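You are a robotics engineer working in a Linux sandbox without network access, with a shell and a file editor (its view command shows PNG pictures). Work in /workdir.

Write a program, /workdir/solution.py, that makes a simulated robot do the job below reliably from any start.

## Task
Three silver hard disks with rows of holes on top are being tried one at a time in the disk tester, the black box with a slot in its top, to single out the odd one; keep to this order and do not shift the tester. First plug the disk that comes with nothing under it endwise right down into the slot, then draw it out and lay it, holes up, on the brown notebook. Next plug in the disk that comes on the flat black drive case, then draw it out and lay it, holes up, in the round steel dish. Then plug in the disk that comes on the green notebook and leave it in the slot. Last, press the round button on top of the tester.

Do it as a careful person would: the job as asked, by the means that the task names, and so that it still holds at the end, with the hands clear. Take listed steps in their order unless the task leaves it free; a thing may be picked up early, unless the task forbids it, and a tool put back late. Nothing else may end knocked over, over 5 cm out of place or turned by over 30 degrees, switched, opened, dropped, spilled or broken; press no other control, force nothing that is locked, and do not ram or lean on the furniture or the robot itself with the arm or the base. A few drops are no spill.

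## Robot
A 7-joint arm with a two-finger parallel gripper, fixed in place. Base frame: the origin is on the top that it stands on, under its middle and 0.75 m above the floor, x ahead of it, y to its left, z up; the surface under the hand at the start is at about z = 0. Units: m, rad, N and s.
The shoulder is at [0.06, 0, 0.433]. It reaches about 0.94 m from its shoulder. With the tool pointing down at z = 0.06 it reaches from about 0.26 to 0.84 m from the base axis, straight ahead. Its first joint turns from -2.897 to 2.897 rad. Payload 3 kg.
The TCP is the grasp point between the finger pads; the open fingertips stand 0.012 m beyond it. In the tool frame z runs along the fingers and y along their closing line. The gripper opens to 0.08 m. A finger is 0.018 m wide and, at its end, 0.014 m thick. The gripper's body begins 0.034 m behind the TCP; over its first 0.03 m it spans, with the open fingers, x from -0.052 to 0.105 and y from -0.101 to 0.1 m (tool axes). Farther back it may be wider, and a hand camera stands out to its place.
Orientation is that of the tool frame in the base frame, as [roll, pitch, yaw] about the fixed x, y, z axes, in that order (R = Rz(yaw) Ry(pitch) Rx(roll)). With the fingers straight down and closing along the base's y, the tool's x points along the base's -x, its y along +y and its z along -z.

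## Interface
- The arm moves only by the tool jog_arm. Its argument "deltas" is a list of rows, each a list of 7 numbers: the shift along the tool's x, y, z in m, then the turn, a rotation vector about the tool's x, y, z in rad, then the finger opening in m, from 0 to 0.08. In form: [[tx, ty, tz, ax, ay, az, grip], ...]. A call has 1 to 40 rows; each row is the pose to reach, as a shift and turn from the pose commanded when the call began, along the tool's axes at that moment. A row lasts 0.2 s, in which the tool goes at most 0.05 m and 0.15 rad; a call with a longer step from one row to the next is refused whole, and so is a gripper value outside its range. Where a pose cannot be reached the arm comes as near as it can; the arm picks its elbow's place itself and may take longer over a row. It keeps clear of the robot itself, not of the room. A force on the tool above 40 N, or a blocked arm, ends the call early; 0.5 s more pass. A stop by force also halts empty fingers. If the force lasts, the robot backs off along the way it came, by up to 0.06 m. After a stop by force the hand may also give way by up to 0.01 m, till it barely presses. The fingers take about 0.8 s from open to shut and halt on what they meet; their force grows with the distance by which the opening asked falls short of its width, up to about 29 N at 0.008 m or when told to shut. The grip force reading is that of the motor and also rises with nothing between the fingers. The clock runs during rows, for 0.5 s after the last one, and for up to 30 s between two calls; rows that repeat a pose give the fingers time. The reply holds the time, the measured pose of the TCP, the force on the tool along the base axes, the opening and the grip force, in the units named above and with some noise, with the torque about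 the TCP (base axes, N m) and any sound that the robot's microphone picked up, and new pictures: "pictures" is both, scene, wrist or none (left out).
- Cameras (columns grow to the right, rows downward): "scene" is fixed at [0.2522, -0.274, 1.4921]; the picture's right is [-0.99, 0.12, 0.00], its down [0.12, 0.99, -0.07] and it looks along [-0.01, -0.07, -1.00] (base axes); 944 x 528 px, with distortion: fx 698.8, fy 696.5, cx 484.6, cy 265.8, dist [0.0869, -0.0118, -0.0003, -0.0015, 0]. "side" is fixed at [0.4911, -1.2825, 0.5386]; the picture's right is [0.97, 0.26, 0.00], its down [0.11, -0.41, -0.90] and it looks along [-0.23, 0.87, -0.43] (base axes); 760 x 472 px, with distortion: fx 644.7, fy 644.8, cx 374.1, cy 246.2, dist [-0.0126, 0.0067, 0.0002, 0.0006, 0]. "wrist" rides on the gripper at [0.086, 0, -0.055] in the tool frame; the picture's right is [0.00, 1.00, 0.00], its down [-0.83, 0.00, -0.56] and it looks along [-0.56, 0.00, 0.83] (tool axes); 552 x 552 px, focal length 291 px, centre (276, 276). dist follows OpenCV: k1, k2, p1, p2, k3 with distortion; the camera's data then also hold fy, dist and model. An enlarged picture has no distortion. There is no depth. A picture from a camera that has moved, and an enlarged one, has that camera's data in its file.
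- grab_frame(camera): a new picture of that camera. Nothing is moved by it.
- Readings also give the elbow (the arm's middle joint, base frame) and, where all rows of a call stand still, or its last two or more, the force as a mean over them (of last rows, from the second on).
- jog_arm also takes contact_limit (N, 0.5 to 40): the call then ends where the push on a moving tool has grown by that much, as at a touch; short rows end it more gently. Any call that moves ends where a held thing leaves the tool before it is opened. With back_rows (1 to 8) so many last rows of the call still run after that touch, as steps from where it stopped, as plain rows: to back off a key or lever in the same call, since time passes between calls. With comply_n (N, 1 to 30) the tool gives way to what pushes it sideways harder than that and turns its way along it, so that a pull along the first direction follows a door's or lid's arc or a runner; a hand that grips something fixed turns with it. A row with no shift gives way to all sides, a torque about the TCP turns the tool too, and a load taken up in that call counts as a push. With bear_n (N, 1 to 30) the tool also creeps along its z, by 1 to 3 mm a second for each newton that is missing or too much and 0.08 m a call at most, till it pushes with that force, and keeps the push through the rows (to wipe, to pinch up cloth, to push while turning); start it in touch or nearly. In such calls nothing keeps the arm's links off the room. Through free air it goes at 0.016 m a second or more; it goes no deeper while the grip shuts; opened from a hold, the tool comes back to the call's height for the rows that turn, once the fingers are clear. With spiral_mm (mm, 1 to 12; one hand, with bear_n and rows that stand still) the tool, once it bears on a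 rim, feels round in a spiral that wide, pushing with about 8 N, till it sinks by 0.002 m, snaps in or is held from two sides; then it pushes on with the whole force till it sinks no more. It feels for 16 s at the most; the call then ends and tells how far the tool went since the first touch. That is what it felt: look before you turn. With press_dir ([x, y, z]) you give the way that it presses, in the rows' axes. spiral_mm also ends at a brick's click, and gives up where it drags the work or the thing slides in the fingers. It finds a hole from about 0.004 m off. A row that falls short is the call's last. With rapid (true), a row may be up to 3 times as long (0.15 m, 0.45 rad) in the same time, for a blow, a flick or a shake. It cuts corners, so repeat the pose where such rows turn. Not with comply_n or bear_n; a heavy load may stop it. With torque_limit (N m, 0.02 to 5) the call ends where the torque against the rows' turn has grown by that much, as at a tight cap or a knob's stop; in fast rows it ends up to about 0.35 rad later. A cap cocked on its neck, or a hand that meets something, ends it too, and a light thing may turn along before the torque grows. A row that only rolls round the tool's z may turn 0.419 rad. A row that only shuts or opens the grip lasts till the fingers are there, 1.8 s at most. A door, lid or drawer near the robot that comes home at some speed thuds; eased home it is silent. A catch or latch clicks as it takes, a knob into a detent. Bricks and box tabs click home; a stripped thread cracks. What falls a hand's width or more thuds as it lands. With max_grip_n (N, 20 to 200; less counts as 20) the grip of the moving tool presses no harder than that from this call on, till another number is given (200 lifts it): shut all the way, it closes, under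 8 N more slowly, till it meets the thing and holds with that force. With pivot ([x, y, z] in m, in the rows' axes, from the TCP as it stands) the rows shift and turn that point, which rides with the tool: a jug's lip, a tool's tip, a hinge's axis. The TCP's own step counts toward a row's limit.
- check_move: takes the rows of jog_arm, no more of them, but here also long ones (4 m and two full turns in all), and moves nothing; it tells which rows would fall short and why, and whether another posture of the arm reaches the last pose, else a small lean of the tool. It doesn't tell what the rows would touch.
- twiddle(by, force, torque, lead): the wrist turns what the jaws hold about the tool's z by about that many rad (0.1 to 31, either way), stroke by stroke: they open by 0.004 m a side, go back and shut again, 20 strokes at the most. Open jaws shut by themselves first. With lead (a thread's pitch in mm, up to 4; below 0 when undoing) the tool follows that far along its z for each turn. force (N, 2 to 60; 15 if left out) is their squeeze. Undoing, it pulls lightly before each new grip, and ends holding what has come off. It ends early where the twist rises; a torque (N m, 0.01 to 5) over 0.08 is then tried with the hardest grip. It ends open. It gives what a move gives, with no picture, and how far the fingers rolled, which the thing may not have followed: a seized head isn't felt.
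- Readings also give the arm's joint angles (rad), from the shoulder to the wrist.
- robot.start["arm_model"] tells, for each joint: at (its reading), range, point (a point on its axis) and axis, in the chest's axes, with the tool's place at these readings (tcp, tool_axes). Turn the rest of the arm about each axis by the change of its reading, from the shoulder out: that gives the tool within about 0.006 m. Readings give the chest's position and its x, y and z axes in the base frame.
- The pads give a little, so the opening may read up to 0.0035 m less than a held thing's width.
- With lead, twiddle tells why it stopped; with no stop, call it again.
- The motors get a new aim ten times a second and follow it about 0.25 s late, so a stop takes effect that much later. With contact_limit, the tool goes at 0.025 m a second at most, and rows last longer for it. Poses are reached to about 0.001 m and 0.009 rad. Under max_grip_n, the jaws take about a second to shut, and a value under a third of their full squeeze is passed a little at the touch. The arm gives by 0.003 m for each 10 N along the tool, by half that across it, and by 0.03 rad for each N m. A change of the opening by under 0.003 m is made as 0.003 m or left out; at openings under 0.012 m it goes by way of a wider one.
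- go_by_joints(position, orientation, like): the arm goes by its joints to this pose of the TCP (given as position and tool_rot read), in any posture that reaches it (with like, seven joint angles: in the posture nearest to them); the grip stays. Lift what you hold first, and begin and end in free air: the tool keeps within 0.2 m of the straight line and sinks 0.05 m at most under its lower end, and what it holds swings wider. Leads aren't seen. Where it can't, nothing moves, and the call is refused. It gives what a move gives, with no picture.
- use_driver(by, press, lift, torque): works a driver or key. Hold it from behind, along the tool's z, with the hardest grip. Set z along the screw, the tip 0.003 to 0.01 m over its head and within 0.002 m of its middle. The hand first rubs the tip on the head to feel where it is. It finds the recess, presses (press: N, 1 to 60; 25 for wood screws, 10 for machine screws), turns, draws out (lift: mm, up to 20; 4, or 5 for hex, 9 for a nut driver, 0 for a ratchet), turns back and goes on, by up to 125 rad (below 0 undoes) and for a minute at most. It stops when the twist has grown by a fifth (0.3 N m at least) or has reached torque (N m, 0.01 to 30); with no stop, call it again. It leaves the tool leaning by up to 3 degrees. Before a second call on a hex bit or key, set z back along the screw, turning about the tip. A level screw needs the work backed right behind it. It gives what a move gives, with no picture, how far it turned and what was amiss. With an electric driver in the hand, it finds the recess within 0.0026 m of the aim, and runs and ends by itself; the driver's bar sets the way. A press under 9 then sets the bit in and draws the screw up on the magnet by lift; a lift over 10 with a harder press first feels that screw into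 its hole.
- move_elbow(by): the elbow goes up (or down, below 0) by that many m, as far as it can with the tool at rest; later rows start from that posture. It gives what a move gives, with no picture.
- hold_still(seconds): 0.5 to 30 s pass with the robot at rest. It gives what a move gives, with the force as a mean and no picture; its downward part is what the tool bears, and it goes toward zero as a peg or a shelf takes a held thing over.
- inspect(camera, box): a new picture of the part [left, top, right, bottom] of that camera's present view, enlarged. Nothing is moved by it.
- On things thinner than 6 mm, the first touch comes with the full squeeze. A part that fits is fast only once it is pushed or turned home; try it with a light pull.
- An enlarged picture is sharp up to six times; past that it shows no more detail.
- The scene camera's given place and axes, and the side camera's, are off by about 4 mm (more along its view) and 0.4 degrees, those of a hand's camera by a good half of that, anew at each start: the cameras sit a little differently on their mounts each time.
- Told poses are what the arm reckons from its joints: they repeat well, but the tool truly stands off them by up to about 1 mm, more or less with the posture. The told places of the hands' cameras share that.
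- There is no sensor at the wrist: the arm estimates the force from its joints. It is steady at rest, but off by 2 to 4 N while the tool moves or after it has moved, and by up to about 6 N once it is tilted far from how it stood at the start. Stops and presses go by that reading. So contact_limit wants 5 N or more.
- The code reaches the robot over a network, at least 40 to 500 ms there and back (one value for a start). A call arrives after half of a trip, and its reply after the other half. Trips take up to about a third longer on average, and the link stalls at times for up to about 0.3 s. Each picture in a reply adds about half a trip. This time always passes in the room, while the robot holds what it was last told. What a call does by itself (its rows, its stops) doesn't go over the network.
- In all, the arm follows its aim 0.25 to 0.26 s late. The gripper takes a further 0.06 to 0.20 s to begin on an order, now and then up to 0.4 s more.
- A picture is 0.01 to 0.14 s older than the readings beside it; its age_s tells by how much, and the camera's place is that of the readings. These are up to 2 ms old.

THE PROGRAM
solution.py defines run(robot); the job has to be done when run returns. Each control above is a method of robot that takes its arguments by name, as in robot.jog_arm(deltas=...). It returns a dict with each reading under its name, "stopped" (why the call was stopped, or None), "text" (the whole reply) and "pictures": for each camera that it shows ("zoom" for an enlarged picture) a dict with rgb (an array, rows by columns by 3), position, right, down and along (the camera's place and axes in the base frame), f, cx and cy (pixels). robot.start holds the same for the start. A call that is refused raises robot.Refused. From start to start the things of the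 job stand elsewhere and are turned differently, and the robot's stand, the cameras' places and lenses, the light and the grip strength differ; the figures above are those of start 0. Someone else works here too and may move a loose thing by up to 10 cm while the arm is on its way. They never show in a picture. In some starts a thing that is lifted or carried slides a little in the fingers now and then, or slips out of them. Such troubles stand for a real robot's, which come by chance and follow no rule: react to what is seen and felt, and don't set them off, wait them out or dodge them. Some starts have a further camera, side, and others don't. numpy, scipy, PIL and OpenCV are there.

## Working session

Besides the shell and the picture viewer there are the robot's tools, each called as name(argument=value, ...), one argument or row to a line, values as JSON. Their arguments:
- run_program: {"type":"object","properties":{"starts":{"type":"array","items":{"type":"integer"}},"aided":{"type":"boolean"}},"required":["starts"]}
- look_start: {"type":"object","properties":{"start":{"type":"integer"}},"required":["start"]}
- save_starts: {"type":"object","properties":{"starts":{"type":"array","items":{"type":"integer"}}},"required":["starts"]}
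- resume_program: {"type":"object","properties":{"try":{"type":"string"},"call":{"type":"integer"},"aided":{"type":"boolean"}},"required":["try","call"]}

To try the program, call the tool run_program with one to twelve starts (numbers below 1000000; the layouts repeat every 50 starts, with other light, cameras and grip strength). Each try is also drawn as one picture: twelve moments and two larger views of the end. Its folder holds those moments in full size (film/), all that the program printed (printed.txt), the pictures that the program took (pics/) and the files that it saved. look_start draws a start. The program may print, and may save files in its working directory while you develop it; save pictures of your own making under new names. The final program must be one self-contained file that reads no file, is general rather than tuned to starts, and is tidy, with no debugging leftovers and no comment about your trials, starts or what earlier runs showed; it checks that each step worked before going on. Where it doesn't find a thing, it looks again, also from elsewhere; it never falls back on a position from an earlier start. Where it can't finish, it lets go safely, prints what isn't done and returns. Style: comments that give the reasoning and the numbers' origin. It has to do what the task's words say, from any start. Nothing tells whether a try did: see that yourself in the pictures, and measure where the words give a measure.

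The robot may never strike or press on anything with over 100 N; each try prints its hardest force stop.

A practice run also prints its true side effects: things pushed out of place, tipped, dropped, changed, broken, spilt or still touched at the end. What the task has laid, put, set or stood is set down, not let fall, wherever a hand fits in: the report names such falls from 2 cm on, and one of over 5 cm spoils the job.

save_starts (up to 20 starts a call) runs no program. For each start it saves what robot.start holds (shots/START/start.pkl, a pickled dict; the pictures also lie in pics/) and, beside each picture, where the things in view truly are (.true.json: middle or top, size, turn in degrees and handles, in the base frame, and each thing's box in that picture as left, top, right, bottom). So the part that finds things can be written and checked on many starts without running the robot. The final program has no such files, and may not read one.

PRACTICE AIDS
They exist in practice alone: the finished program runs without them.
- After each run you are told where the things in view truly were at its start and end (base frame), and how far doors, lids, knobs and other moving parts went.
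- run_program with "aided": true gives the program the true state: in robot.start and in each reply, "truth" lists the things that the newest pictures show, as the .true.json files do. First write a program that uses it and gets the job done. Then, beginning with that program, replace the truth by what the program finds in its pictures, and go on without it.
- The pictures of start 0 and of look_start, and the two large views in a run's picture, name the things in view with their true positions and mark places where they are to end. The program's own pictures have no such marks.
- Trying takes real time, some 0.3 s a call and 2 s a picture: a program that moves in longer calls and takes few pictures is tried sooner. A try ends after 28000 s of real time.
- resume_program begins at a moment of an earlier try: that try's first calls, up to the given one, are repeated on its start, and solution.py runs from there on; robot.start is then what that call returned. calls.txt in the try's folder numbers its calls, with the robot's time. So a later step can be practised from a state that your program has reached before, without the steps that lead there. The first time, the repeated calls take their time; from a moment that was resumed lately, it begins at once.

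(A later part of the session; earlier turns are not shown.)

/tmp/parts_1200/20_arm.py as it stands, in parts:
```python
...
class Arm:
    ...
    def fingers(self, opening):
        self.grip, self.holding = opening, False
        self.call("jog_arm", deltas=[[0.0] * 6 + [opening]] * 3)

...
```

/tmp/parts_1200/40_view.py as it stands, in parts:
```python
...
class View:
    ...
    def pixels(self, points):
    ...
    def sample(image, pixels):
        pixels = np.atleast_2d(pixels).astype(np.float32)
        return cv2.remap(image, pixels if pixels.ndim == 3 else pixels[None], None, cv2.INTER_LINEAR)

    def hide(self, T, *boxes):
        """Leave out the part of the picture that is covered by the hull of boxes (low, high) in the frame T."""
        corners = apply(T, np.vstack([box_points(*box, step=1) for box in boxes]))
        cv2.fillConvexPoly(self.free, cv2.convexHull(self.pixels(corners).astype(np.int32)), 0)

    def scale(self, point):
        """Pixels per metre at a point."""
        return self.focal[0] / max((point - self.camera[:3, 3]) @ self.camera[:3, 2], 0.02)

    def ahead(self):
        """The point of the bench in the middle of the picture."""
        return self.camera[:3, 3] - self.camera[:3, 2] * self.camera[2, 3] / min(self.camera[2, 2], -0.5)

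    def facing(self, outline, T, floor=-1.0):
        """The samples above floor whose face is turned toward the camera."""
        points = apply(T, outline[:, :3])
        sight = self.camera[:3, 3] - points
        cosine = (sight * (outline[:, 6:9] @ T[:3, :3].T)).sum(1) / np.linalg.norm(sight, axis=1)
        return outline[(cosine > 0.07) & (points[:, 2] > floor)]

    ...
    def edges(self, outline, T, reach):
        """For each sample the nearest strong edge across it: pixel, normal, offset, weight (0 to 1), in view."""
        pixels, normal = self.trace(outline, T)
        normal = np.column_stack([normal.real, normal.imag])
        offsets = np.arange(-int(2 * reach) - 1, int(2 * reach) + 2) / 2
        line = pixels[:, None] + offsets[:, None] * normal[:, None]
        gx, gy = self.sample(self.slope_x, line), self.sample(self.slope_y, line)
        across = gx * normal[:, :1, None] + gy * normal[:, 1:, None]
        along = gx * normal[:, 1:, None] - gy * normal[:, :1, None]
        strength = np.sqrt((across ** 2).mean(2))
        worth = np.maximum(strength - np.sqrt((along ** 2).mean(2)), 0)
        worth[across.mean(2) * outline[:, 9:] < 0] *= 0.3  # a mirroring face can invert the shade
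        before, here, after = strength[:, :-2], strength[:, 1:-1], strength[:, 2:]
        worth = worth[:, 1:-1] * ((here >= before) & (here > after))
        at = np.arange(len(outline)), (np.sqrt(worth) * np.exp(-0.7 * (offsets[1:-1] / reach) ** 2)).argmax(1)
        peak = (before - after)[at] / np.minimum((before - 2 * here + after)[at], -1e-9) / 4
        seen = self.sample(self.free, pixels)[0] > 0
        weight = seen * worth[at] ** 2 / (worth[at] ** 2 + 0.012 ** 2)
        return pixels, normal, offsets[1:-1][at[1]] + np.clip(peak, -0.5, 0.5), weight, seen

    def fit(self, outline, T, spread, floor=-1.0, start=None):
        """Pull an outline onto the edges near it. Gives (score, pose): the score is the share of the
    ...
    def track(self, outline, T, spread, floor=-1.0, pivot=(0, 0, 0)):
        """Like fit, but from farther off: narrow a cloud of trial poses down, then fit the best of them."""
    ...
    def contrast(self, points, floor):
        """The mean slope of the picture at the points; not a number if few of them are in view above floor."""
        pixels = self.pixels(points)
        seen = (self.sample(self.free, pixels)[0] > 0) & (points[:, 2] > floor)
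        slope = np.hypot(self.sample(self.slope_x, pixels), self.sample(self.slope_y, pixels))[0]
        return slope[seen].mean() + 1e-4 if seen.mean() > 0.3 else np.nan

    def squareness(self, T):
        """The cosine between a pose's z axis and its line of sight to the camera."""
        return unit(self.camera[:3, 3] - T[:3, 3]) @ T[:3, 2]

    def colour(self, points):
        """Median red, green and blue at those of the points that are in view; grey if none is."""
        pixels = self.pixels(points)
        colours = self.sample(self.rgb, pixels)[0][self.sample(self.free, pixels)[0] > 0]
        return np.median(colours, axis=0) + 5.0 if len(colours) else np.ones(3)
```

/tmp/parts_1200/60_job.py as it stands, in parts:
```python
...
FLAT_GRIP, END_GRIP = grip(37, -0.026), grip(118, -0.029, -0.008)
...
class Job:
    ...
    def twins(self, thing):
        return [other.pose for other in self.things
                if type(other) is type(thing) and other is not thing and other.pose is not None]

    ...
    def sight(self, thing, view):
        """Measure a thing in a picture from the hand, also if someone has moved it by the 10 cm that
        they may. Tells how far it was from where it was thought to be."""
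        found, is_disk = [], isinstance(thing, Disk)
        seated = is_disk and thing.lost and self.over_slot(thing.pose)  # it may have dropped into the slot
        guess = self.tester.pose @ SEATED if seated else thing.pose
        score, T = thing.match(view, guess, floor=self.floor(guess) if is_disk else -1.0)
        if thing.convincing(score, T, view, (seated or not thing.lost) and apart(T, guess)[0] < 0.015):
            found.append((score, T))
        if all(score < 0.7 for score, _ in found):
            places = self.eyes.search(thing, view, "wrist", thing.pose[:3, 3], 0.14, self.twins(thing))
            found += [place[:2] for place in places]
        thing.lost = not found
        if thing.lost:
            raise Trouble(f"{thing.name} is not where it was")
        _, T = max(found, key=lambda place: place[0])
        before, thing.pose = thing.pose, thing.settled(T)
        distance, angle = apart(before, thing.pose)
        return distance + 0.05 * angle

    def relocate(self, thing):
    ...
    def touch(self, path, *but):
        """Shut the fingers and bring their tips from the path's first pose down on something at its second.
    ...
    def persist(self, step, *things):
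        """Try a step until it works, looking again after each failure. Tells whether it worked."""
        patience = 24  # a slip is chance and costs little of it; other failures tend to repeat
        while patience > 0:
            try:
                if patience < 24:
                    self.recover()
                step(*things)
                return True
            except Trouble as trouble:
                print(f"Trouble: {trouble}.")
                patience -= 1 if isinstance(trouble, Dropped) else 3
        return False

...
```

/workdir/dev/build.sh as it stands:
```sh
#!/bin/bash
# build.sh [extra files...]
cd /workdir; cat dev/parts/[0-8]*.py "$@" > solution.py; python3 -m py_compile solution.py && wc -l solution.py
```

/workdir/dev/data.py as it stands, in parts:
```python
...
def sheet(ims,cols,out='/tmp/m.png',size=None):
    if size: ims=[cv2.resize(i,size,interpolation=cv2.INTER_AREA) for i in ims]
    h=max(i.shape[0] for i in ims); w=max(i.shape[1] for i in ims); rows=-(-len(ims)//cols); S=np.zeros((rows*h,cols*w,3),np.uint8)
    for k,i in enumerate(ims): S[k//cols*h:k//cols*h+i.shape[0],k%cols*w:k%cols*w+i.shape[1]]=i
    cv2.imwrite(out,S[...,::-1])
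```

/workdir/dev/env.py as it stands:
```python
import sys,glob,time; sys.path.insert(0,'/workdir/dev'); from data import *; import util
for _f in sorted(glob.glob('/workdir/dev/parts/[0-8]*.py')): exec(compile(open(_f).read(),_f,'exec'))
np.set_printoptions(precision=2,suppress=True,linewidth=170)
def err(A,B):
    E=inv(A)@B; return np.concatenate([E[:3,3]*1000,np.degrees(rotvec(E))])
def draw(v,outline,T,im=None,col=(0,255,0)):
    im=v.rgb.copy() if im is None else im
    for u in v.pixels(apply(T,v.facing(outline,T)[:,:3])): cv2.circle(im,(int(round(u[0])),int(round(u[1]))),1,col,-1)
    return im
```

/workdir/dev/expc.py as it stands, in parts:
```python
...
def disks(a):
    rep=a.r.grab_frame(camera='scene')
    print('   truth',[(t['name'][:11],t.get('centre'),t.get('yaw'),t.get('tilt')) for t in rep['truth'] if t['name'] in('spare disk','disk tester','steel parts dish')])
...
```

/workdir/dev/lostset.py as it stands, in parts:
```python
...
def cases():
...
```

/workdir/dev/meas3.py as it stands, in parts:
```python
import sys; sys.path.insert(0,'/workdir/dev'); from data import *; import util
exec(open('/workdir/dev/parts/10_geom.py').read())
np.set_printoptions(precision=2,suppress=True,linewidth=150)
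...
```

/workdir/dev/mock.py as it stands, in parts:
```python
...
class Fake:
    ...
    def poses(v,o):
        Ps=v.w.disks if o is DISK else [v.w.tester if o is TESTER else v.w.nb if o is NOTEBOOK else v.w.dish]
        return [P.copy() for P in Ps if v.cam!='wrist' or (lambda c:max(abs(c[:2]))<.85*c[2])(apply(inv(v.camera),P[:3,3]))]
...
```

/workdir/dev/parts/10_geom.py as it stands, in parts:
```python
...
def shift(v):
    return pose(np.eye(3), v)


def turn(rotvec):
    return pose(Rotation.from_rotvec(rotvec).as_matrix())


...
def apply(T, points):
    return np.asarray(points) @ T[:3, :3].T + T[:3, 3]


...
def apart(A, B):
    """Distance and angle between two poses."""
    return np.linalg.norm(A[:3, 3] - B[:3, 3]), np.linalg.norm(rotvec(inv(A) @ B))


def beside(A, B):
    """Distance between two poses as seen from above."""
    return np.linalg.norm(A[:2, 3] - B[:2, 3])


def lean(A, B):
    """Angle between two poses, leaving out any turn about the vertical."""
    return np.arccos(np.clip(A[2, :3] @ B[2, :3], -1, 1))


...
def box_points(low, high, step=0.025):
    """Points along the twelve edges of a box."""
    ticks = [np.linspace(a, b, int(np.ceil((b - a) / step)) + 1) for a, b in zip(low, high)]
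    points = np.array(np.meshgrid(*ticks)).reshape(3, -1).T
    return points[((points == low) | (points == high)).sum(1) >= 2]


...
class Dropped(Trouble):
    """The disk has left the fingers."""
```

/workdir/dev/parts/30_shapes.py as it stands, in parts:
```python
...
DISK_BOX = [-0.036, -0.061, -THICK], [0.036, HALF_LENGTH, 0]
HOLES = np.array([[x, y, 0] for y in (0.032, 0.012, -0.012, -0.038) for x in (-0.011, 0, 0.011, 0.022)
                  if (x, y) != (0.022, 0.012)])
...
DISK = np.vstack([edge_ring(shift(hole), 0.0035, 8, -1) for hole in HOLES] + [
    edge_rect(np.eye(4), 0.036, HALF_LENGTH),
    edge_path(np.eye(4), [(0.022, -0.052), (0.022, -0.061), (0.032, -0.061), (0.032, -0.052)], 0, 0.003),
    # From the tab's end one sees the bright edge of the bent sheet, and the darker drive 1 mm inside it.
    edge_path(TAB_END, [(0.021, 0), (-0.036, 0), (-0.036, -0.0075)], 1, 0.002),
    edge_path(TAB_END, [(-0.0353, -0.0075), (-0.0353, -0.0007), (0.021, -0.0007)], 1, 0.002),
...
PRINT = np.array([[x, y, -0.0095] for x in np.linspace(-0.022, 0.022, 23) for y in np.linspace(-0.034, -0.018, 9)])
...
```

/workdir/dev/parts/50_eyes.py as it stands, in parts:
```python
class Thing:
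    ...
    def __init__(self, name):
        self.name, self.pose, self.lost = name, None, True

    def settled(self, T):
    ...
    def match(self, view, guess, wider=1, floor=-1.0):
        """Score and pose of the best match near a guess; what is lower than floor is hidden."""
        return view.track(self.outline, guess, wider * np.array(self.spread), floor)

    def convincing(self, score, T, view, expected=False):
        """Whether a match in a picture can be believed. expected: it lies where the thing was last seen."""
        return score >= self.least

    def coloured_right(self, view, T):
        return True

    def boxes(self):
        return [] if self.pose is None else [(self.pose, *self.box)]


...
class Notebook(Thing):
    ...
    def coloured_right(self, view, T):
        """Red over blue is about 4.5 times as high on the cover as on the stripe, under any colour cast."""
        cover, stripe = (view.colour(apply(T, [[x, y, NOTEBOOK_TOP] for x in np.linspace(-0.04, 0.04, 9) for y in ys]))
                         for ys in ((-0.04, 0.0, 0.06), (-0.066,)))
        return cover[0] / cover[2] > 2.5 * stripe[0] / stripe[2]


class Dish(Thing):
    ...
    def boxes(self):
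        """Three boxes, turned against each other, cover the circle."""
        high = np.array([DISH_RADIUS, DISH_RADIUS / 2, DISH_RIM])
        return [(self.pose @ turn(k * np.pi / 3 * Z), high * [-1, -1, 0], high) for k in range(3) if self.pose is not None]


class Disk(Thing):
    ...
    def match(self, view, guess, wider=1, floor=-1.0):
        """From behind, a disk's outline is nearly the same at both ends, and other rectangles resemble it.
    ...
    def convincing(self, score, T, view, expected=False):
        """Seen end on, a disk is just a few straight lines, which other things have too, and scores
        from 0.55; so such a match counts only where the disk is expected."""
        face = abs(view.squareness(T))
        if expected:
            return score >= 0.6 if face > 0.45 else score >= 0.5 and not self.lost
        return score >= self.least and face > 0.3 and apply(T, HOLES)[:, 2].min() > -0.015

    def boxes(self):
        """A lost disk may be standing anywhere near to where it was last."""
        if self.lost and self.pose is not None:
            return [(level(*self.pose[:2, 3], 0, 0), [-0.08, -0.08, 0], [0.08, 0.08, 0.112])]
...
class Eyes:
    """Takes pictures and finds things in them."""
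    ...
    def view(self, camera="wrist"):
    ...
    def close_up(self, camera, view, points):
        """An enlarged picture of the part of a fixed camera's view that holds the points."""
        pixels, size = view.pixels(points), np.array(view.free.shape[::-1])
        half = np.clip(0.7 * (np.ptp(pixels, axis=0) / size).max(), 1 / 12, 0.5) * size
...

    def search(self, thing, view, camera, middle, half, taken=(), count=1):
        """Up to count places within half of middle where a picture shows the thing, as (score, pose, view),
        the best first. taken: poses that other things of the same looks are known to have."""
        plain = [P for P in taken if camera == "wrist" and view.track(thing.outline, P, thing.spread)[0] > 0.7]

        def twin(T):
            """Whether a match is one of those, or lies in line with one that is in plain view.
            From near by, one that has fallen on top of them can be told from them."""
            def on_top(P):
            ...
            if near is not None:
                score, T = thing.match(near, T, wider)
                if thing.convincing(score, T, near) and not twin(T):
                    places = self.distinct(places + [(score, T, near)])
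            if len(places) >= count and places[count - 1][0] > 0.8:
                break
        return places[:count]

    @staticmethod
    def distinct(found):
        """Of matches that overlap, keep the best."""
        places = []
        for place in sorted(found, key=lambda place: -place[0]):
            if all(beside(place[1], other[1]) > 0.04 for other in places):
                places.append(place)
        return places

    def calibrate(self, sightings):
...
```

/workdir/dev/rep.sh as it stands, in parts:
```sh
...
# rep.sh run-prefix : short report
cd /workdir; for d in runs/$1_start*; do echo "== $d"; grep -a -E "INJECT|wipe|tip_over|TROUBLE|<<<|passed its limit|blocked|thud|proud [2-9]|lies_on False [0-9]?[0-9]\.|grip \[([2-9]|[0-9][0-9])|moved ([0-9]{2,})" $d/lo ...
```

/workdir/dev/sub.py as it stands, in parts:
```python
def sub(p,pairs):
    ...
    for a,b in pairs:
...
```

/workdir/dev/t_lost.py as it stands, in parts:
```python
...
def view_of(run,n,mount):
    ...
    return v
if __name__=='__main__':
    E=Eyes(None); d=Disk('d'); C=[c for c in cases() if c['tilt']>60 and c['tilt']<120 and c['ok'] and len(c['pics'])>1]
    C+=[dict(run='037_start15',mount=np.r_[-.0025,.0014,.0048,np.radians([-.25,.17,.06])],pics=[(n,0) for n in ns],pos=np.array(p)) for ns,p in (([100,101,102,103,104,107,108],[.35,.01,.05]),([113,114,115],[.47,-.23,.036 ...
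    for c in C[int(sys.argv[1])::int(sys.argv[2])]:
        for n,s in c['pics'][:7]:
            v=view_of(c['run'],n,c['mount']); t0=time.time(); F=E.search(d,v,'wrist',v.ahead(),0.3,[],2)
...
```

```bash
cd /workdir; cat > /tmp/e2.py <<'E'
from sub import sub
sub('50_eyes.py',[(("    def search(self, thing, view, camera, middle, half, taken=(), count=1):","    @staticmethod\n    def distinct"),
'''    def matches(self, thing, view, camera, middle, half, count):
        """Up to count places within half of middle where a picture shows something that looks like
        the thing, as (score, pose, view), the best first."""
        guesses = thing.guesses(view, middle, half, count + 3) + thing.hints
        guesses = sorted((view.fit(thing.outline, T, thing.spread) for T in guesses), key=lambda guess: -guess[0])
        # What is seen edge on cannot be judged, but is worth a look in the next pictures.
        thing.hints = [T for score, T in guesses if score > 0.5 and abs(view.squareness(T)) < 0.3][:20] + thing.hints[:40]
        guesses = [T for score, T in guesses if score > 0.25 and thing.coloured_right(view, T)]
        places, near_views = [], []
        # A second pass allows for guesses that are farther off.
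        for wider, T in [(1, T) for T in guesses[:6 * count + 4]] + [(3, T) for T in guesses[:3 * count]]:
            # A fixed camera is too far off to tell a thing from chance edges without enlarging it.
            near = view if camera == "wrist" else next((v for P, v in near_views if beside(T, P) < 0.02), None)
            if near is None and len(near_views) < count + 3:
                near = self.close_up(camera, view, apply(T, thing.outline[:, :3]))
                near_views.append((T, near))
            if near is not None:
                score, T = thing.match(near, T, wider)
                if thing.convincing(score, T, near):
                    places = self.distinct(places + [(score, T, near)])
            if len(places) >= count and places[count - 1][0] > 0.8:
                break
        return places[:count]

    def search(self, thing, view, camera, middle, half, twins=(), count=1):
        """Like matches, but leaving out the other disks, whose last poses are twins. One that is plainly
        in its place is blanked out. Any other may have been knocked or moved, by up to 12 cm, so it
        claims the match that lies most like it did, unless that is a disk which has fallen on top of it."""
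        doubtful = []
        for P in twins:
            score, T = view.track(DISK, P, thing.spread) if camera == "wrist" else (0, P)
            if score > 0.7:
                view.hide(T, np.array(DISK_BOX) + [[-0.002], [0.002]])
            elif beside(P, shift(middle)) < 1.5 * half + 0.12:
                doubtful.append(P)
        places = self.matches(thing, view, camera, middle, half, count + len(doubtful))
        for P in doubtful:
            def on_top(T):
                near = camera == "wrist" and np.linalg.norm(view.camera[:3, 3] - T[:3, 3]) < 0.32  # else heights are unsure
                return thing.lost and (lean(T, P) > 0.35 or near and T[2, 3] > P[2, 3] + 0.007)

            alike = [T for _, T, _ in places if beside(T, P) < 0.12 and not on_top(T)]
            if alike:
                twin = min(alike, key=lambda T: change(P, T))[:3, 3]
                places = [place for place in places  # a second match in line with it is the same disk
                          if np.linalg.norm(view.pixels(place[1][:3, 3]) - view.pixels(twin)) > 0.04 * view.scale(twin)]
        return places[:count]

'''),
("        self.name, self.pose, self.lost = name, None, True\n","        self.name, self.pose, self.lost, self.hints = name, None, True, []\n")])
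sub('10_geom.py',[('''def beside(A, B):''','''def change(A, B):
    """About how far the rim of a thing moves between two poses."""
    distance, angle = apart(A, B)
    return distance + 0.05 * angle


def beside(A, B):''')])
sub('60_job.py',[("""        distance, angle = apart(before, thing.pose)
        return distance + 0.05 * angle
""","""        return change(before, thing.pose)
""")])
E
cat dev/sub.py; cd dev; PYTHONPATH=. python3 /tmp/e2.py; cd ..; grep -n "def distinct" -B4 dev/parts/50_eyes.py
cat > /tmp/ed.py <<'E'
s=open('/workdir/dev/t_lost.py').read()
s=s.replace("        for n,s in c['pics'][:7]:","        d=Disk('d')\n        for n,s in c['pics'][:6]:").replace("[],2)","[],3)")
open('/workdir/dev/t_lost.py','w').write(s)
E
python3 /tmp/ed.py; (OMP_NUM_THREADS=1 timeout 550 python3 dev/t_lost.py 0 2 > /tmp/a.txt 2>&1 &); OMP_NUM_THREADS=1 timeout 550 python3 dev/t_lost.py 1 2 > /tmp/b.txt 2>&1; sleep 10; cat /tmp/a.txt /tmp/b.txt | sed 's/_start/_/'
```

```text
def sub(p,pairs):
    p='/workdir/dev/parts/'+p; s=open(p).read()
    for a,b in pairs:
        if isinstance(a,tuple): a=s[s.index(a[0]):s.index(a[1],s.index(a[0]))]
        assert s.count(a)==1,(s.count(a),a)
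        s=s.replace(a,b)
    open(p,'w').write(s)
179-                          if np.linalg.norm(view.pixels(place[1][:3, 3]) - view.pixels(twin)) > 0.04 * view.scale(twin)]
180-        return places[:count]
181-
182-    @staticmethod
183:    def distinct(found):
023_8 77   in [(0.89, 151, 0)] 8s
023_8 93   -- [] 8s
023_8 104 * in [(0.85, 149, 1), (0.78, 326, 1)] 9s
030_11 69   in [] 8s
030_11 70   in [] 7s
030_11 71 * in [(0.75, 2, 89)] 8s
032_1 73   in [] 9s
032_1 74   in [] 8s
032_1 75   in [(0.9, 302, 0), (0.78, 5, 90)] 6s
032_1 76   in [(0.85, 332, 1)] 9s
032_1 77   in [] 9s
032_1 78   in [] 6s
032_4 69   in [(0.85, 250, 2)] 8s
032_4 70   in [(0.84, 249, 2)] 9s
032_4 71 * in [(0.85, 248, 0), (0.83, 1, 90)] 8s
033_3 53   in [(0.92, 203, 0)] 8s
033_3 54   in [(0.97, 203, 1)] 8s
033_3 55   in [(0.91, 202, 0), (0.85, 2, 89)] 8s
033_3 56   in [(0.81, 207, 1)] 8s
033_3 57 * in [(0.87, 0, 90)] 10s
037_15 35   in [(0.96, 177, 0)] 7s
037_15 36   in [(0.93, 177, 0)] 9s
037_15 37   in [(0.99, 178, 1), (0.76, 4, 90)] 8s
037_15 38   in [(0.93, 177, 0)] 8s
037_15 39 * in [(0.92, 177, 0), (0.86, 0, 90)] 10s
037_15 113   -- [(0.72, 58, 103)] 10s
037_15 114   in [] 7s
037_15 115   in [(0.94, 274, 0)] 7s
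025_10 89   in [(0.8, 205, 0)] 7s
025_10 90   in [(0.82, 206, 0), (0.81, 319, 0)] 9s
025_10 91   in [(0.88, 204, 0)] 9s
025_10 92 * in [(0.92, 207, 1), (0.88, 1, 90)] 8s
030_13 53   in [] 6s
030_13 54   in [] 7s
030_13 55   in [] 9s
030_13 71   in [] 6s
030_13 82   -- [] 9s
030_13 83   -- [(0.83, 472, 1)] 9s
032_1 118   in [] 9s
032_1 119   in [] 8s
032_1 120   in [(0.89, 305, 1), (0.78, 5, 90)] 6s
032_1 121   in [(0.85, 334, 1)] 9s
032_1 122   in [] 9s
032_1 123   in [] 6s
033_1 102   in [(0.81, 259, 162)] 9s
033_1 103   in [] 8s
033_1 104   in [(0.84, 301, 1), (0.79, 2, 90)] 6s
033_1 105   in [(0.86, 335, 1)] 8s
033_1 106 * in [(0.83, 2, 90)] 10s
034_13 54   in [] 6s
034_13 55   in [(0.83, 205, 0)] 8s
034_13 56   in [(0.74, 1, 91)] 6s
034_13 57 * in [(0.77, 1, 91)] 8s
037_15 100   in [] 8s
037_15 101   in [(0.78, 20, 90)] 7s
037_15 102   in [] 9s
037_15 103   -- [(0.79, 469, 3)] 10s
037_15 104   in [(0.86, 22, 91)] 7s
037_15 107   in [] 10s
```

```bash
cd /workdir; cat > /tmp/t2.py <<'E'
import sys; sys.argv=['x']; __name__='m'; exec(open('/workdir/dev/t_lost.py').read())
C={(c['run'],n):c for c in cases() for n,_ in c['pics']}; ims=[]; E=Eyes(None)
for key in (('033_start1',102),('030_start12',53),('037_start15',113)):
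    c=C[key]; v=view_of(*key,c['mount']); d=Disk('d'); im=v.rgb.copy()
    for s,T,_ in E.search(d,v,'wrist',v.ahead(),0.3,[],3):
        draw(v,DISK,T,im); part=v.facing(DISK,T); seen=v.edges(part,T,1.5)[4]
        print(key,round(s,2),T[:3,3],round(v.squareness(T),2),'seen',seen.mean().round(2),'ratio',v.contrast(apply(T,PRINT),-1)/v.contrast(apply(T@turn(np.pi*Z),PRINT),-1))
    ims.append(im)
sheet(ims,3)
E
OMP_NUM_THREADS=1 python3 /tmp/t2.py
```

```text
('033_start1', 102) 0.81 [ 0.55 -0.37  0.01] -0.48 seen 0.53 ratio 2.6874635
('037_start15', 113) 0.72 [ 0.42 -0.23  0.01] -0.76 seen 0.52 ratio 2.6168835
```

View /tmp/m.png

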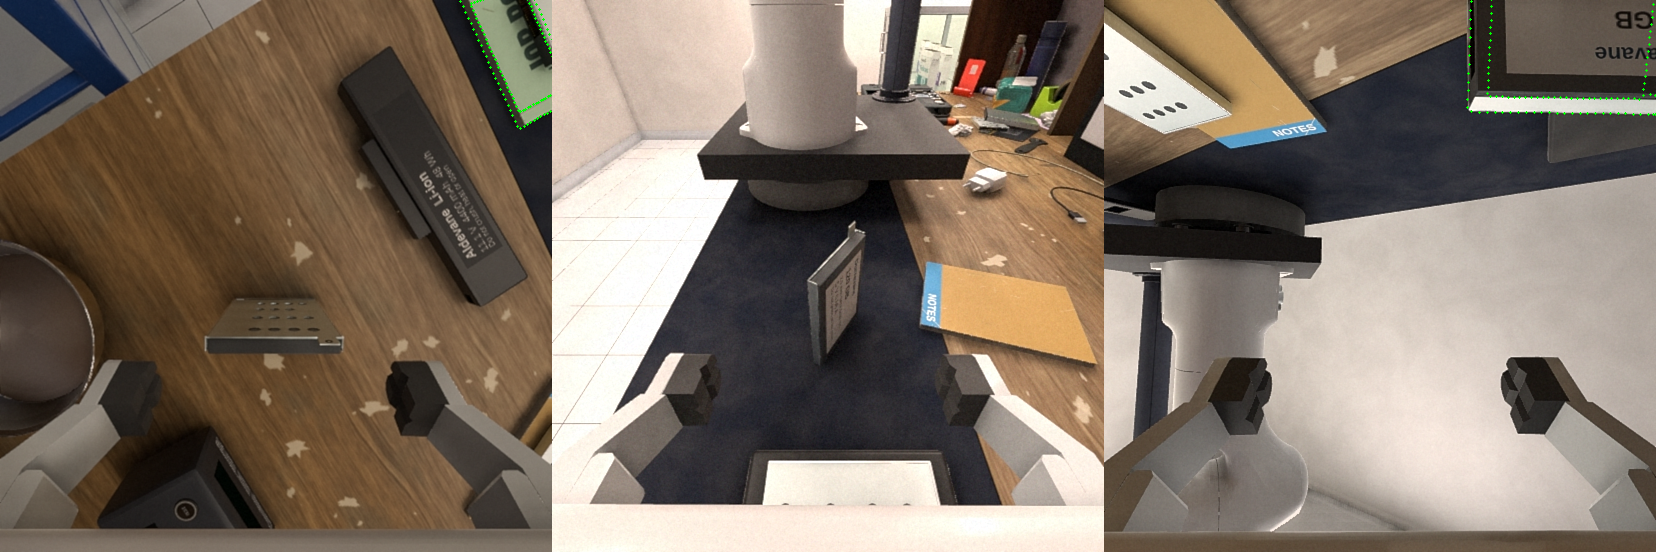

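```bash
cd /workdir; cat > /tmp/e3.py <<'E'
from sub import sub
sub('40_view.py',[('''    def scale(self, point):''','''    def shows(self, pixels):
        """Which of the pixels lie in the picture and are not hidden."""
        return self.sample(self.free, pixels)[0] > 0

    def scale(self, point):'''),
("        seen = self.sample(self.free, pixels)[0] > 0\n        weight","        seen = self.shows(pixels)\n        weight"),
("seen = (self.sample(self.free, pixels)[0] > 0) & (points[:, 2] > floor)","seen = self.shows(pixels) & (points[:, 2] > floor)"),
("[0][self.sample(self.free, pixels)[0] > 0]","[0][self.shows(pixels)]")])
sub('50_eyes.py',[(('        """Seen end on, a disk is','    def boxes(self):\n        """A lost'),
'''        """Seen end on, a disk is just a few straight lines, which other things have too, and scores
        from 0.55; so such a match counts only where the disk is expected. Half of its back could be
        the corner of any book."""
        face = view.squareness(T)
        if expected:
            return score >= 0.6 if abs(face) > 0.45 else score >= 0.5 and not self.lost
        whole = view.shows(view.pixels(apply(T, box_points(*DISK_BOX, 0.01)))).mean() > 0.65
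        return score >= self.least and (face > 0.3 or face < -0.3 and whole) and apply(T, HOLES)[:, 2].min() > -0.015

''')])
E
cd dev; PYTHONPATH=. python3 /tmp/e3.py; cd ..; OMP_NUM_THREADS=1 python3 /tmp/t2.py; cat dev/mkresume.py; grep -n "search" dev/hook.py dev/mock.py | cut -c1-160
```

```text
"""mkresume.py RUN GRIP STEPS [disk]: builds solution.py to go on from just after a drop in that run."""
import sys,re,pickle,base64,subprocess; sys.path.insert(0,'/workdir/dev'); import util, numpy as np
run,grip,steps=sys.argv[1:4]; k=int(sys.argv[4]) if len(sys.argv)>4 else 0
n=int(run.split('start')[1])%50; st=util.start(n); o,ex,ey=util.bench(n)
log=open(f'/workdir/runs/{run}/log.txt').read(); m=re.search(r'mount \d \[([^]]*)\] \[([^]]*)\]',log)
mount=[float(x)/1000 for x in m[1].split()]+[np.radians(float(x)) for x in m[2].split(',')]
def last(name):
    m=re.search(rf'search {name} .*-> \[\([\d.]+, \[([^]]*)\]',log); return [float(x)/1000 for x in m[1].split(',')]
nb=[t for t in util.truth(n) if t['name']=='brown notebook']
S=dict(st={a:(np.array(st[a]).tolist() if a!='arm_model' else {b:np.array(v).tolist() for b,v in st[a].items()}) for a in ('arm_model','chest axes','chest position','position','tool_rot')},cams=list(st['pictures']),o=o.tolist(),ex=ex.tolist(),mount=[float(x) for x in mount],nb=last('the brown notebook'),nbyaw=float(np.radians(nb[0]['yaw'])) if nb else 0,dish=last('the dish'))
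open('/tmp/res.py','w').write(f'''
_RS = {S!r}
def run(robot):
    now = dict(robot.start); robot.start.update(_RS['st']); robot.start['pictures'] = dict.fromkeys(_RS['cams'])
    job = Job(robot); job.arm.note(now); B = job.bench = job.tester.pose = axes(np.array(_RS['ex']), Z, _RS['o'])
    job.eyes.mount = motion(np.array(_RS['mount'])); job.notebook.pose = level(*_RS['nb'][:2], 0, _RS['nbyaw']); job.dish.pose = level(*_RS['dish'][:2], 0, 0)
    for d, x, h in zip(job.disks, (-.1, .05, .22), (0, .016, .007)):
        under = B @ level(x, -.48, h, 0); d.pose = under @ HOLES_UP
        job.supports.append((under, [-0.046, -0.071, -h], [0.046, 0.061, 0]))
    for t in job.things: t.lost = False
    d = job.disks[{k}]; d.pose, d.lost = job.arm.tool @ inv({grip}_GRIP), True
    job.recover()
    for s in {steps!r}.split(','):
        if not job.persist(*dict(plug=(job.plug, d), nb=(job.lay, d, job.notebook), dish=(job.lay, d, job.dish), get=(job.obtain, d, END_GRIP))[s]): print('FAILED', s); break
    job.stand_clear()
''')
print(subprocess.run(['/workdir/dev/build.sh','dev/hook.py','/tmp/res.py'],capture_output=True,text=True))
dev/hook.py:61:_wrap(Eyes, 'search', lambda e, r, t, v, cam, *a, **k: _log('search', t.name, cam, 'pic', _S['pic'], np.round(_S.pop('sc', []), 2).tolist()[-14:]
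dev/mock.py:100:Eyes.search=lambda e,t,v,cam,mid,half,taken=(),count=1:[(0.9,P,v) for P in v.poses(t.outline) if t.convincing(.9,P,v) and np.abs(P[:2,3]-mid[:2]
```

```bash
cd /workdir; f(){ sed -n "$1p" runs/037_start15/log.txt | sed -E 's/ +/ /g; s/; the commanded pose.*one//; s/the (first|second|third) disk/\1/g; s/q \[[^]]*\]//' | cut -c1-150; }; f 214,224; echo ...; f 393,441; echo ...; f 458,480
```

```text
[299 415] pick third
[299 415] grip []
[300 420] travel [-145. -383. 167.9]  gap 129 
[301 420] sight third pic 87 0.92 moved 1.3 at [-163. -401.3 23.7] err [-0.2 1.5 -0.1] tilt 19.2/20
[301 420] drag third
[305 431] travel [-163. -401.4 65.4]  gap 79 
[306 432] lower False left 0.1 F 0.6
[307 435] lower False left 0.5 F 0.6
[307 435] TROUBLE in drag : the fingertips did not meet what was seen pic 87 scores []
[307 435] recover
[310 439] search third wrist pic 88 [0.21, 0.26, 0.0, 0.92] -> [(0.92, [222.0, -137.0, 11.0], 'err [0.4 1.5 0.5] tilt 0.3/0')]
...
[557 856] plug third
[557 856] pick third
[557 856] grip []
[558 861] travel [ 145.2 -213.2 168.5]  gap 125 
[559 861] sight third pic 148 0.84 moved 17.1 at [ 176.6 -218.6 2. ] err [-0.1 1.8 0.1] tilt 177.7/180
[559 861] grip []
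[560 863] travel [ 151.7 -211.7 167.8]  gap 123 
[561 863] sight third pic 149 0.85 moved 1.6 at [ 177. -218.6 1.6] err [ 0. 1.6 -0.2] tilt 176.5/180
[561 863] drag third
[565 872] travel [ 181.5 -215.7 55.3]  gap 64 
[566 874] lower False left -0.3 F -0.2
[567 876] lower True left 8.2 F -0.6
[568 882] wipe [-84.6 85.1 0. ] 7.4
[572 887] sight third pic 150 0.82 moved 7.8 at [ 63.8 -216.7 2. ] err [-0.1 1. 0. ] tilt 180.0/180
[572 887] grip [24]
[574 892] travel [ 40.4 -204.5 87.1]  gap 108 
[575 892] sight third pic 151 0.94 moved 0.4 at [ 63.8 -216.6 2. ] err [-0.1 1.2 0. ] tilt 180.0/180
[577 893] sight third pic 152 0.95 moved 0.5 at [ 63.3 -216.6 2. ] err [-0.4 1.5 0. ] tilt 180.0/180
[579 897] lower False left -0.2 F -0.8
[580 897] sight third pic 153 0.94 moved 0.3 at [ 63.5 -216.7 2. ] err [-0.3 1.2 0. ] tilt 180.0/180
[583 900] look pic 154 0.93 in hand [52.2 -0.4 22.2] [ 0. -75.8 -0.3] err [-0.8 2.2 -0.6] tilt 176.5/177
[583 900] put_aside
[588 908] travel [ -49.8 -292.7 85.4]  gap 96 carry Ymin -291 Xmax -2 zmax 90
[588 908] set_down
[589 908] look pic 155 0.92 in hand [53.5 0.5 19.1] [ -0.1 -76.7 -0. ] err [-0.2 1.5 -0.7] tilt 179.5/180
[590 910] >> jog_arm stopped in row 2: the force on the tool passed its limit at 42 N (the readings are from after the stop) []
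[591 911] lower True left 59.4 F -0.7
[592 911] look pic 156 0.91 in hand [54.2 0.9 17.9] [ -0.1 -76.7 0.1] err [-0. 1.7 -0.6] tilt 179.5/180
[592 911] TROUBLE in set_down : third is not borne where it should be pic 156 scores []
[592 911] recover
[592 911] put_aside
[595 917] travel [ -9. -190.6 78.9]  gap 91 carry Ymin -191 Xmax -8 zmax 83
[595 917] set_down
[596 917] look pic 157 0.78 max 0.81 n5 in hand [55.9 0.8 5. ] [ 0.2 -64.8 -0. ] err [ 0.2 1.3 -0.9] tilt 168.5/168
[598 920] lower True left 51.9 F -2.2
[599 920] look pic 158 0.73 max 0.76 n10 in hand [53.9 1.3 -8.9] [ 0.3 -50.9 0.3] err [ 0.6 2.5 -1. ] tilt 156.8/156
[601 923] look pic 159 0.77 max 0.77 n10 in hand [55.8 1.1 -6. ] [ -0. -54.2 0.5] err [ 0.1 1.2 -0.4] tilt 160.2/160
[603 927] lower True left 54.9 F -0.6
[604 927] look pic 160 0.75 max 0.75 n10 in hand [55.4 0.9 -6.4] [ -0.1 -53.4 0.4] err [-0.4 1.6 -0.7] tilt 166.1/166
[606 930] look pic 161 0.73 max 0.74 n10 in hand [54.2 1.1 -5.5] [ 0.4 -54.2 -0.1] err [ 0.9 2.2 -0.9] tilt 167.5/167
[608 935] lower True left 56.6 F -1.8
[609 935] look pic 162 0.73 max 0.73 n10 in hand [54.4 1.6 -6.3] [ 1.4 -53.4 -0.5] err [ 0.7 2.5 -1.4] tilt 170.6/170
[611 938] look pic 163 0.76 max 0.76 n10 in hand [55. 1.2 -7.7] [ 0.3 -52.6 0.5] err [0.1 1.4 0.2] tilt 169.9/170
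[613 942] lower True left 58.3 F 0.2
[614 942] look pic 164 0.74 max 0.75 n10 in hand [54.3 1.2 -6.9] [ 0.4 -52.6 0.2] err [ 0.8 2.5 -0.6] tilt 173.1/173
[615 945] TROUBLE in set_down : third keeps turning in the fingers pic 164 scores []
[617 948] lower True left 77.9 F -0.4
[620 951] search third wrist pic 165 [0.29, 0.03, 0.77, 0.94] -> [(0.94, [517.0, -103.0, 7.0], 'err [ 0.4 1.7 -2.1] tilt 171.2/170')]
[620 951] sight third pic 165 moved 82.6 at [ -10.4 -238.1 8.6] err [ 0.4 1.7 -2.1] tilt 171.2/170
...
[640 980] pick third
[640 980] grip [24]
[645 992] travel [ 111. -209.3 86.9]  gap 100 
[646 992] sight third pic 171 0.93 moved 1.2 at [ 113.3 -184.3 2. ] err [-0.8 0.7 -0. ] tilt 180.0/180
[648 993] sight third pic 172 0.94 moved 0.2 at [ 113.4 -184.3 2. ] err [-0.7 0.5 -0. ] tilt 180.0/180
[650 996] lower False left -0.2 F -1.6
[651 996] sight third pic 173 0.92 moved 0.4 at [ 113.2 -184.5 2. ] err [-1. 0.5 -0. ] tilt 180.0/180
[654 1000] look pic 174 0.88 in hand [52.8 -0.4 18.1] [ 0.2 -71.9 0.4] err [-1. 1. -0.8] tilt 179.8/180
[654 1000] put_aside
[655 1004] travel [ 3.8 -241.9 83.5]  gap 96 carry Ymin -242 Xmax 4 zmax 84
[655 1004] set_down
[656 1004] look pic 175 0.92 in hand [53.1 0.1 18.1] [ 0.1 -72. 0.5] err [ 0.1 0. -0.9] tilt 179.8/180
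[657 1007] lower False left -0.2 F 0.0
[659 1010] lower True left 16.8 F 1.7
[660 1010] look pic 176 0.93 in hand [53.4 -0.4 17.9] [ 0.2 -71.9 0.4] err [-0. 0.4 -1.2] tilt 179.9/180
[660 1010] TROUBLE in set_down : third is not borne where it should be pic 176 scores []
[660 1010] recover
[660 1010] put_aside
[662 1014] travel [ -76.1 -262.7 83.8]  gap 108 carry Ymin -263 Xmax -76 zmax 84
[662 1014] set_down
[663 1014] look pic 177 0.92 in hand [53. 0.1 18.1] [ 0.3 -72. 0.4] err [ 0. -0. -0.8] tilt 179.7/180
[664 1017] lower False left -0.5 F -0.8
[665 1019] lower True left 7.2 F 1.9
```

```bash
cd /workdir; python3 - <<'E'
s=open('dev/mkresume.py').read()
s=s.replace("    d = job.disks[{k}];","    {__import__('os').environ.get('PRE','pass')}\n    d = job.disks[{k}];")
s=s.replace("get=(job.obtain, d, END_GRIP))","get=(job.obtain, d, END_GRIP), nb1=(job.lay, job.disks[0], job.notebook), dish2=(job.lay, job.disks[1], job.dish), button=(job.push_button,))")
open('dev/mkresume.py','w').write(s)
E
PRE='job.disks[0].pose = level(0.327, -0.037, 0.008, np.radians(123)) @ HOLES_UP; job.disks[1].pose = level(0.765, -0.193, 0.022, np.radians(-150)) @ HOLES_UP; job.disks[0].laid = job.disks[1].laid = True; job.notebook.pose = level(0.328, -0.038, 0, np.radians(-57)); job.dish.pose = level(0.766, -0.196, 0, 0)' python3 dev/mkresume.py 037_start15 FLAT plug,nb1,dish2 2 | cut -c1-200
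```

```text
CompletedProcess(args=['/workdir/dev/build.sh', 'dev/hook.py', '/tmp/res.py'], returncode=0, stdout='1757 solution.py\n', stderr='')
```

resume_program(
  try="037_start15",
  call=351,
  aided=true,
)

```text
start 15: the program ran to its end; ended at 1043 s after 316 calls; force stops 0; side effects: none; picture: runs/038_start15/film.png
truly, at the start (base frame, m): spare disk middle [0.279, -0.216, 0.005], turned 45.0 degrees; disk tester bay top [0.693, 0.057, 0.02], turned -45.0 degrees; brown notebook middle [0.328, -0.038, 0.004], turned -57.0 degrees; spare disk middle [0.386, -0.322, 0.021], turned 45.0 degrees; steel parts dish middle [0.766, -0.196, 0.021], turned 57.0 degrees; spare disk middle [0.506, -0.442, 0.012], turned 45.0 degrees; test button middle [0.695, 0.009, 0.055], slid to -0.0 (shut 0.0, open 0.002); usb stick middle [0.587, 0.29, 0.328], turned 15.0 degrees; speaker volume knob middle [0.448, 0.307, 0.222], turned to 0.0 degrees (shut 0.0, open 270.0); paint brush middle [0.721, 0.227, 0.331], turned 41.0 degrees; black power adapter middle [0.542, 0.189, 0.039], turned -45.0 degrees; usb stick middle [0.672, 0.318, 0.328], turned 55.0 degrees; sponge middle [0.82, 0.128, 0.339]; disk tester cord middle [0.619, 0.16, 0.031]; power strip middle [0.539, 0.185, 0.021], turned -45.0 degrees; brown notebook cover middle [0.328, -0.038, 0.008], turned to -0.0 degrees (shut 0.0, open 180.0)
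truly, at the end (base frame, m): spare disk middle [0.33, -0.037, 0.013], turned -147.0 degrees; brown notebook middle [0.328, -0.038, 0.004], turned -57.0 degrees; spare disk middle [0.769, -0.196, 0.028], turned -57.0 degrees; steel parts dish middle [0.77, -0.199, 0.021], turned 60.0 degrees; spare disk middle [0.695, 0.057, 0.076], turned -132.0 degrees; test button middle [0.695, 0.01, 0.055], slid to -0.0 (shut 0.0, open 0.002); laptop battery middle [0.58, -0.268, 0.009], turned -40.0 degrees; disk tester middle [0.686, 0.05, 0.028], turned -45.0 degrees; disk tester cord middle [0.619, 0.16, 0.031]; sponge middle [0.82, 0.128, 0.339]; green notebook cover middle [0.503, -0.46, 0.007], turned to -0.0 degrees (shut 0.0, open 180.0); green notebook middle [0.502, -0.459, 0.003], turned -45.0 degrees; external drive middle [0.389, -0.318, 0.008], turned -45.0 degrees; spray bottle middle [0.955, 0.036, 0.458], turned 155.0 degrees; black power adapter middle [0.542, 0.189, 0.039], turned -45.0 degrees; power strip middle [0.539, 0.186, 0.021], turned -45.0 degrees
truly, parts that move: test button slides from 0 (shut) to 2 (open) mm: -0 at the start, -0 to -0 on the way, -0 at the end; speaker volume knob turns from 0 (shut) to 270 (open) degrees: 0 at the start, 0 to 0 on the way, 0 at the end; brown notebook cover turns from 0 (shut) to 180 (open) degrees: -0 at the start, -0 to -0 on the way, -0 at the end; green notebook cover turns from 0 (shut) to 180 (open) degrees: -0 at the start, -0 to -0 on the way, -0 at the end; power strip switch turns from -12 (shut) to 12 (open) degrees: -12 at the start, -12 to -12 on the way, -12 at the end
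Trouble: the disk slipped out of the fingers.
Trouble: the disk slipped out of the fingers.
Trouble: the disk slipped out of the fingers.
Trouble: the disk slipped out of the fingers.
```

```bash
cd /workdir; grep -a -E "TROUBLE|>>|<<<|plug the|lay the|search|drag|tip_over|lies_on|wipe|grip|lower" runs/038_start15/log.txt | grep -a -v "lower False" | sed -E 's/ +/ /g; s/; the commanded pose.*one//; s/the (first|second|third) disk/\1/g; s/(pic [0-9]+) \[[0-9., ]*\] ->/\1/' | cut -c1-130 | head -60
```

```text
[ 3 504] search third wrist pic 1 []
[ 3 504] TROUBLE in sight : third is not where it was pic 1 scores []
[ 8 518] search third wrist pic 2 []
[ 11 532] search third wrist pic 3 [(0.78, [370.0, 10.0, 48.0], 'err [-0.9 8.5 -5.5] tilt 90.0/90 <<<')]
[ 11 532] plug third
[ 11 532] grip []
[ 14 545] tip_over third
[ 23 564] search third wrist pic 5 [(0.95, [415.0, 56.0, 10.0], 'err [-0.7 0.5 0. ] tilt 0.5/0')]
[ 23 564] grip []
[ 26 572] drag third
[ 30 583] lower True left 8.0 F 0.4
[ 31 589] wipe [ 84.9 -84.9 0. ] 8.4
[ 35 594] grip [14]
[ 50 619] lower True left 7.7 F -0.8
[ 52 621] grip [0]
[ 71 648] >> go_by_joints the held thing left the tool []
[ 71 648] TROUBLE in travel : the disk slipped out of the fingers pic 17 scores []
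[ 74 651] search third wrist pic 18 []
[ 74 651] TROUBLE in sight : third is not where it was pic 18 scores []
[ 79 665] search third wrist pic 19 []
[ 82 676] search third wrist pic 20 []
[ 89 694] search third wrist pic 21 [(0.85, [440.0, 30.0, 34.0], 'err [-1.2 1.5 -1.7] tilt 90.2/90')]
[ 89 694] plug third
[ 89 694] grip []
[ 91 707] tip_over third
[100 728] grip [12]
[119 759] lower True left 7.6 F -1.1
[121 760] grip [0]
[146 796] lower True left 7.6 F -0.5
[148 798] grip [1]
[154 807] search third wrist pic 36 []
[165 827] >> go_by_joints the held thing left the tool ['heard: thud']
[165 827] TROUBLE in travel : the disk slipped out of the fingers pic 39 scores []
[167 829] search third wrist pic 40 [(0.92, [550.0, -144.0, 20.0], 'err [0.1 2.1 0.1] tilt 9.9/9')]
[167 829] plug third
[167 829] grip [0]
[183 858] >> go_by_joints the held thing left the tool []
[183 858] TROUBLE in travel : the disk slipped out of the fingers pic 44 scores []
[186 861] search third wrist pic 45 [(0.89, [635.0, -171.0, 3.0], 'err [-1.2 0.2 2.9] tilt 178.8/180')]
[186 861] plug third
[186 861] grip [24]
[203 888] lower True left 7.5 F 0.0
[205 890] grip [2]
[217 905] >> jog_arm stopped in row 4: the held thing left the tool []
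[217 905] TROUBLE in pick : the disk slipped out of the fingers pic 54 scores []
[220 909] search third wrist pic 55 [(0.86, [434.0, -132.0, -0.0], 'err [ 0.1 1.5 -0.2] tilt 178.6/180')]
[220 909] plug third
[220 909] grip [2]
[238 935] lower True left 8.2 F 1.1
[240 936] grip [1]
[247 947] search third wrist pic 62 []
[269 983] lower True left 6.3 F 0.7
[280 993] lay first the brown notebook
[289 1007] search first wrist pic 70 [(0.96, [332.0, 7.0, 18.0], 'err [-0. 1. -0.4] tilt 0.3/0')]
[289 1007] lies_on False 44.0 z -0.4 lean 0.0
[289 1007] grip [0]
[307 1032] lower True left 8.2 F -0.5
[312 1037] lies_on True 3.1 z -0.3 lean 0.0
[312 1037] lay second the dish
[315 1041] lies_on True 1.7 z -0.0 lean 2.7
```

```bash
cd /workdir; cat > dev/parts/00_doc.py <<'E'
"""Try three hard disks in the disk tester, lay the first two aside, and press the tester's button.

Things are found by fitting their outlines to the edges in a picture: roughly in the fixed cameras,
then to about a millimetre in the hand camera, just before each is handled. A disk lies flat but is
plugged in on end, and the shelf over the tester allows no grip that does both, so on its way in and
out it is stood on the bench and taken anew. Every step is checked by eye or by touch. After a
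failure the hand lets go, looks for what is missing, and the step starts over from what it sees.
"""
E
cat > /tmp/e4.py <<'E'
from sub import sub
sub('10_geom.py',[('''    """The disk has left the fingers."""
''','''    """The disk has left the fingers."""


FAILURES = Trouble, ValueError, cv2.error  # a fit to a degenerate picture raises the last two
''')])
sub('60_job.py',[("""            except Trouble as trouble:
                print(f"Trouble""","""            except FAILURES as trouble:
                print(f"Trouble"""),("""    except Trouble as trouble:
        print(f"The hand""","""    except FAILURES as trouble:
        print(f"The hand""")])
E
cd dev; PYTHONPATH=. python3 /tmp/e4.py; cd ..; dev/build.sh dev/hook.py
```

```text
1752 solution.py
```

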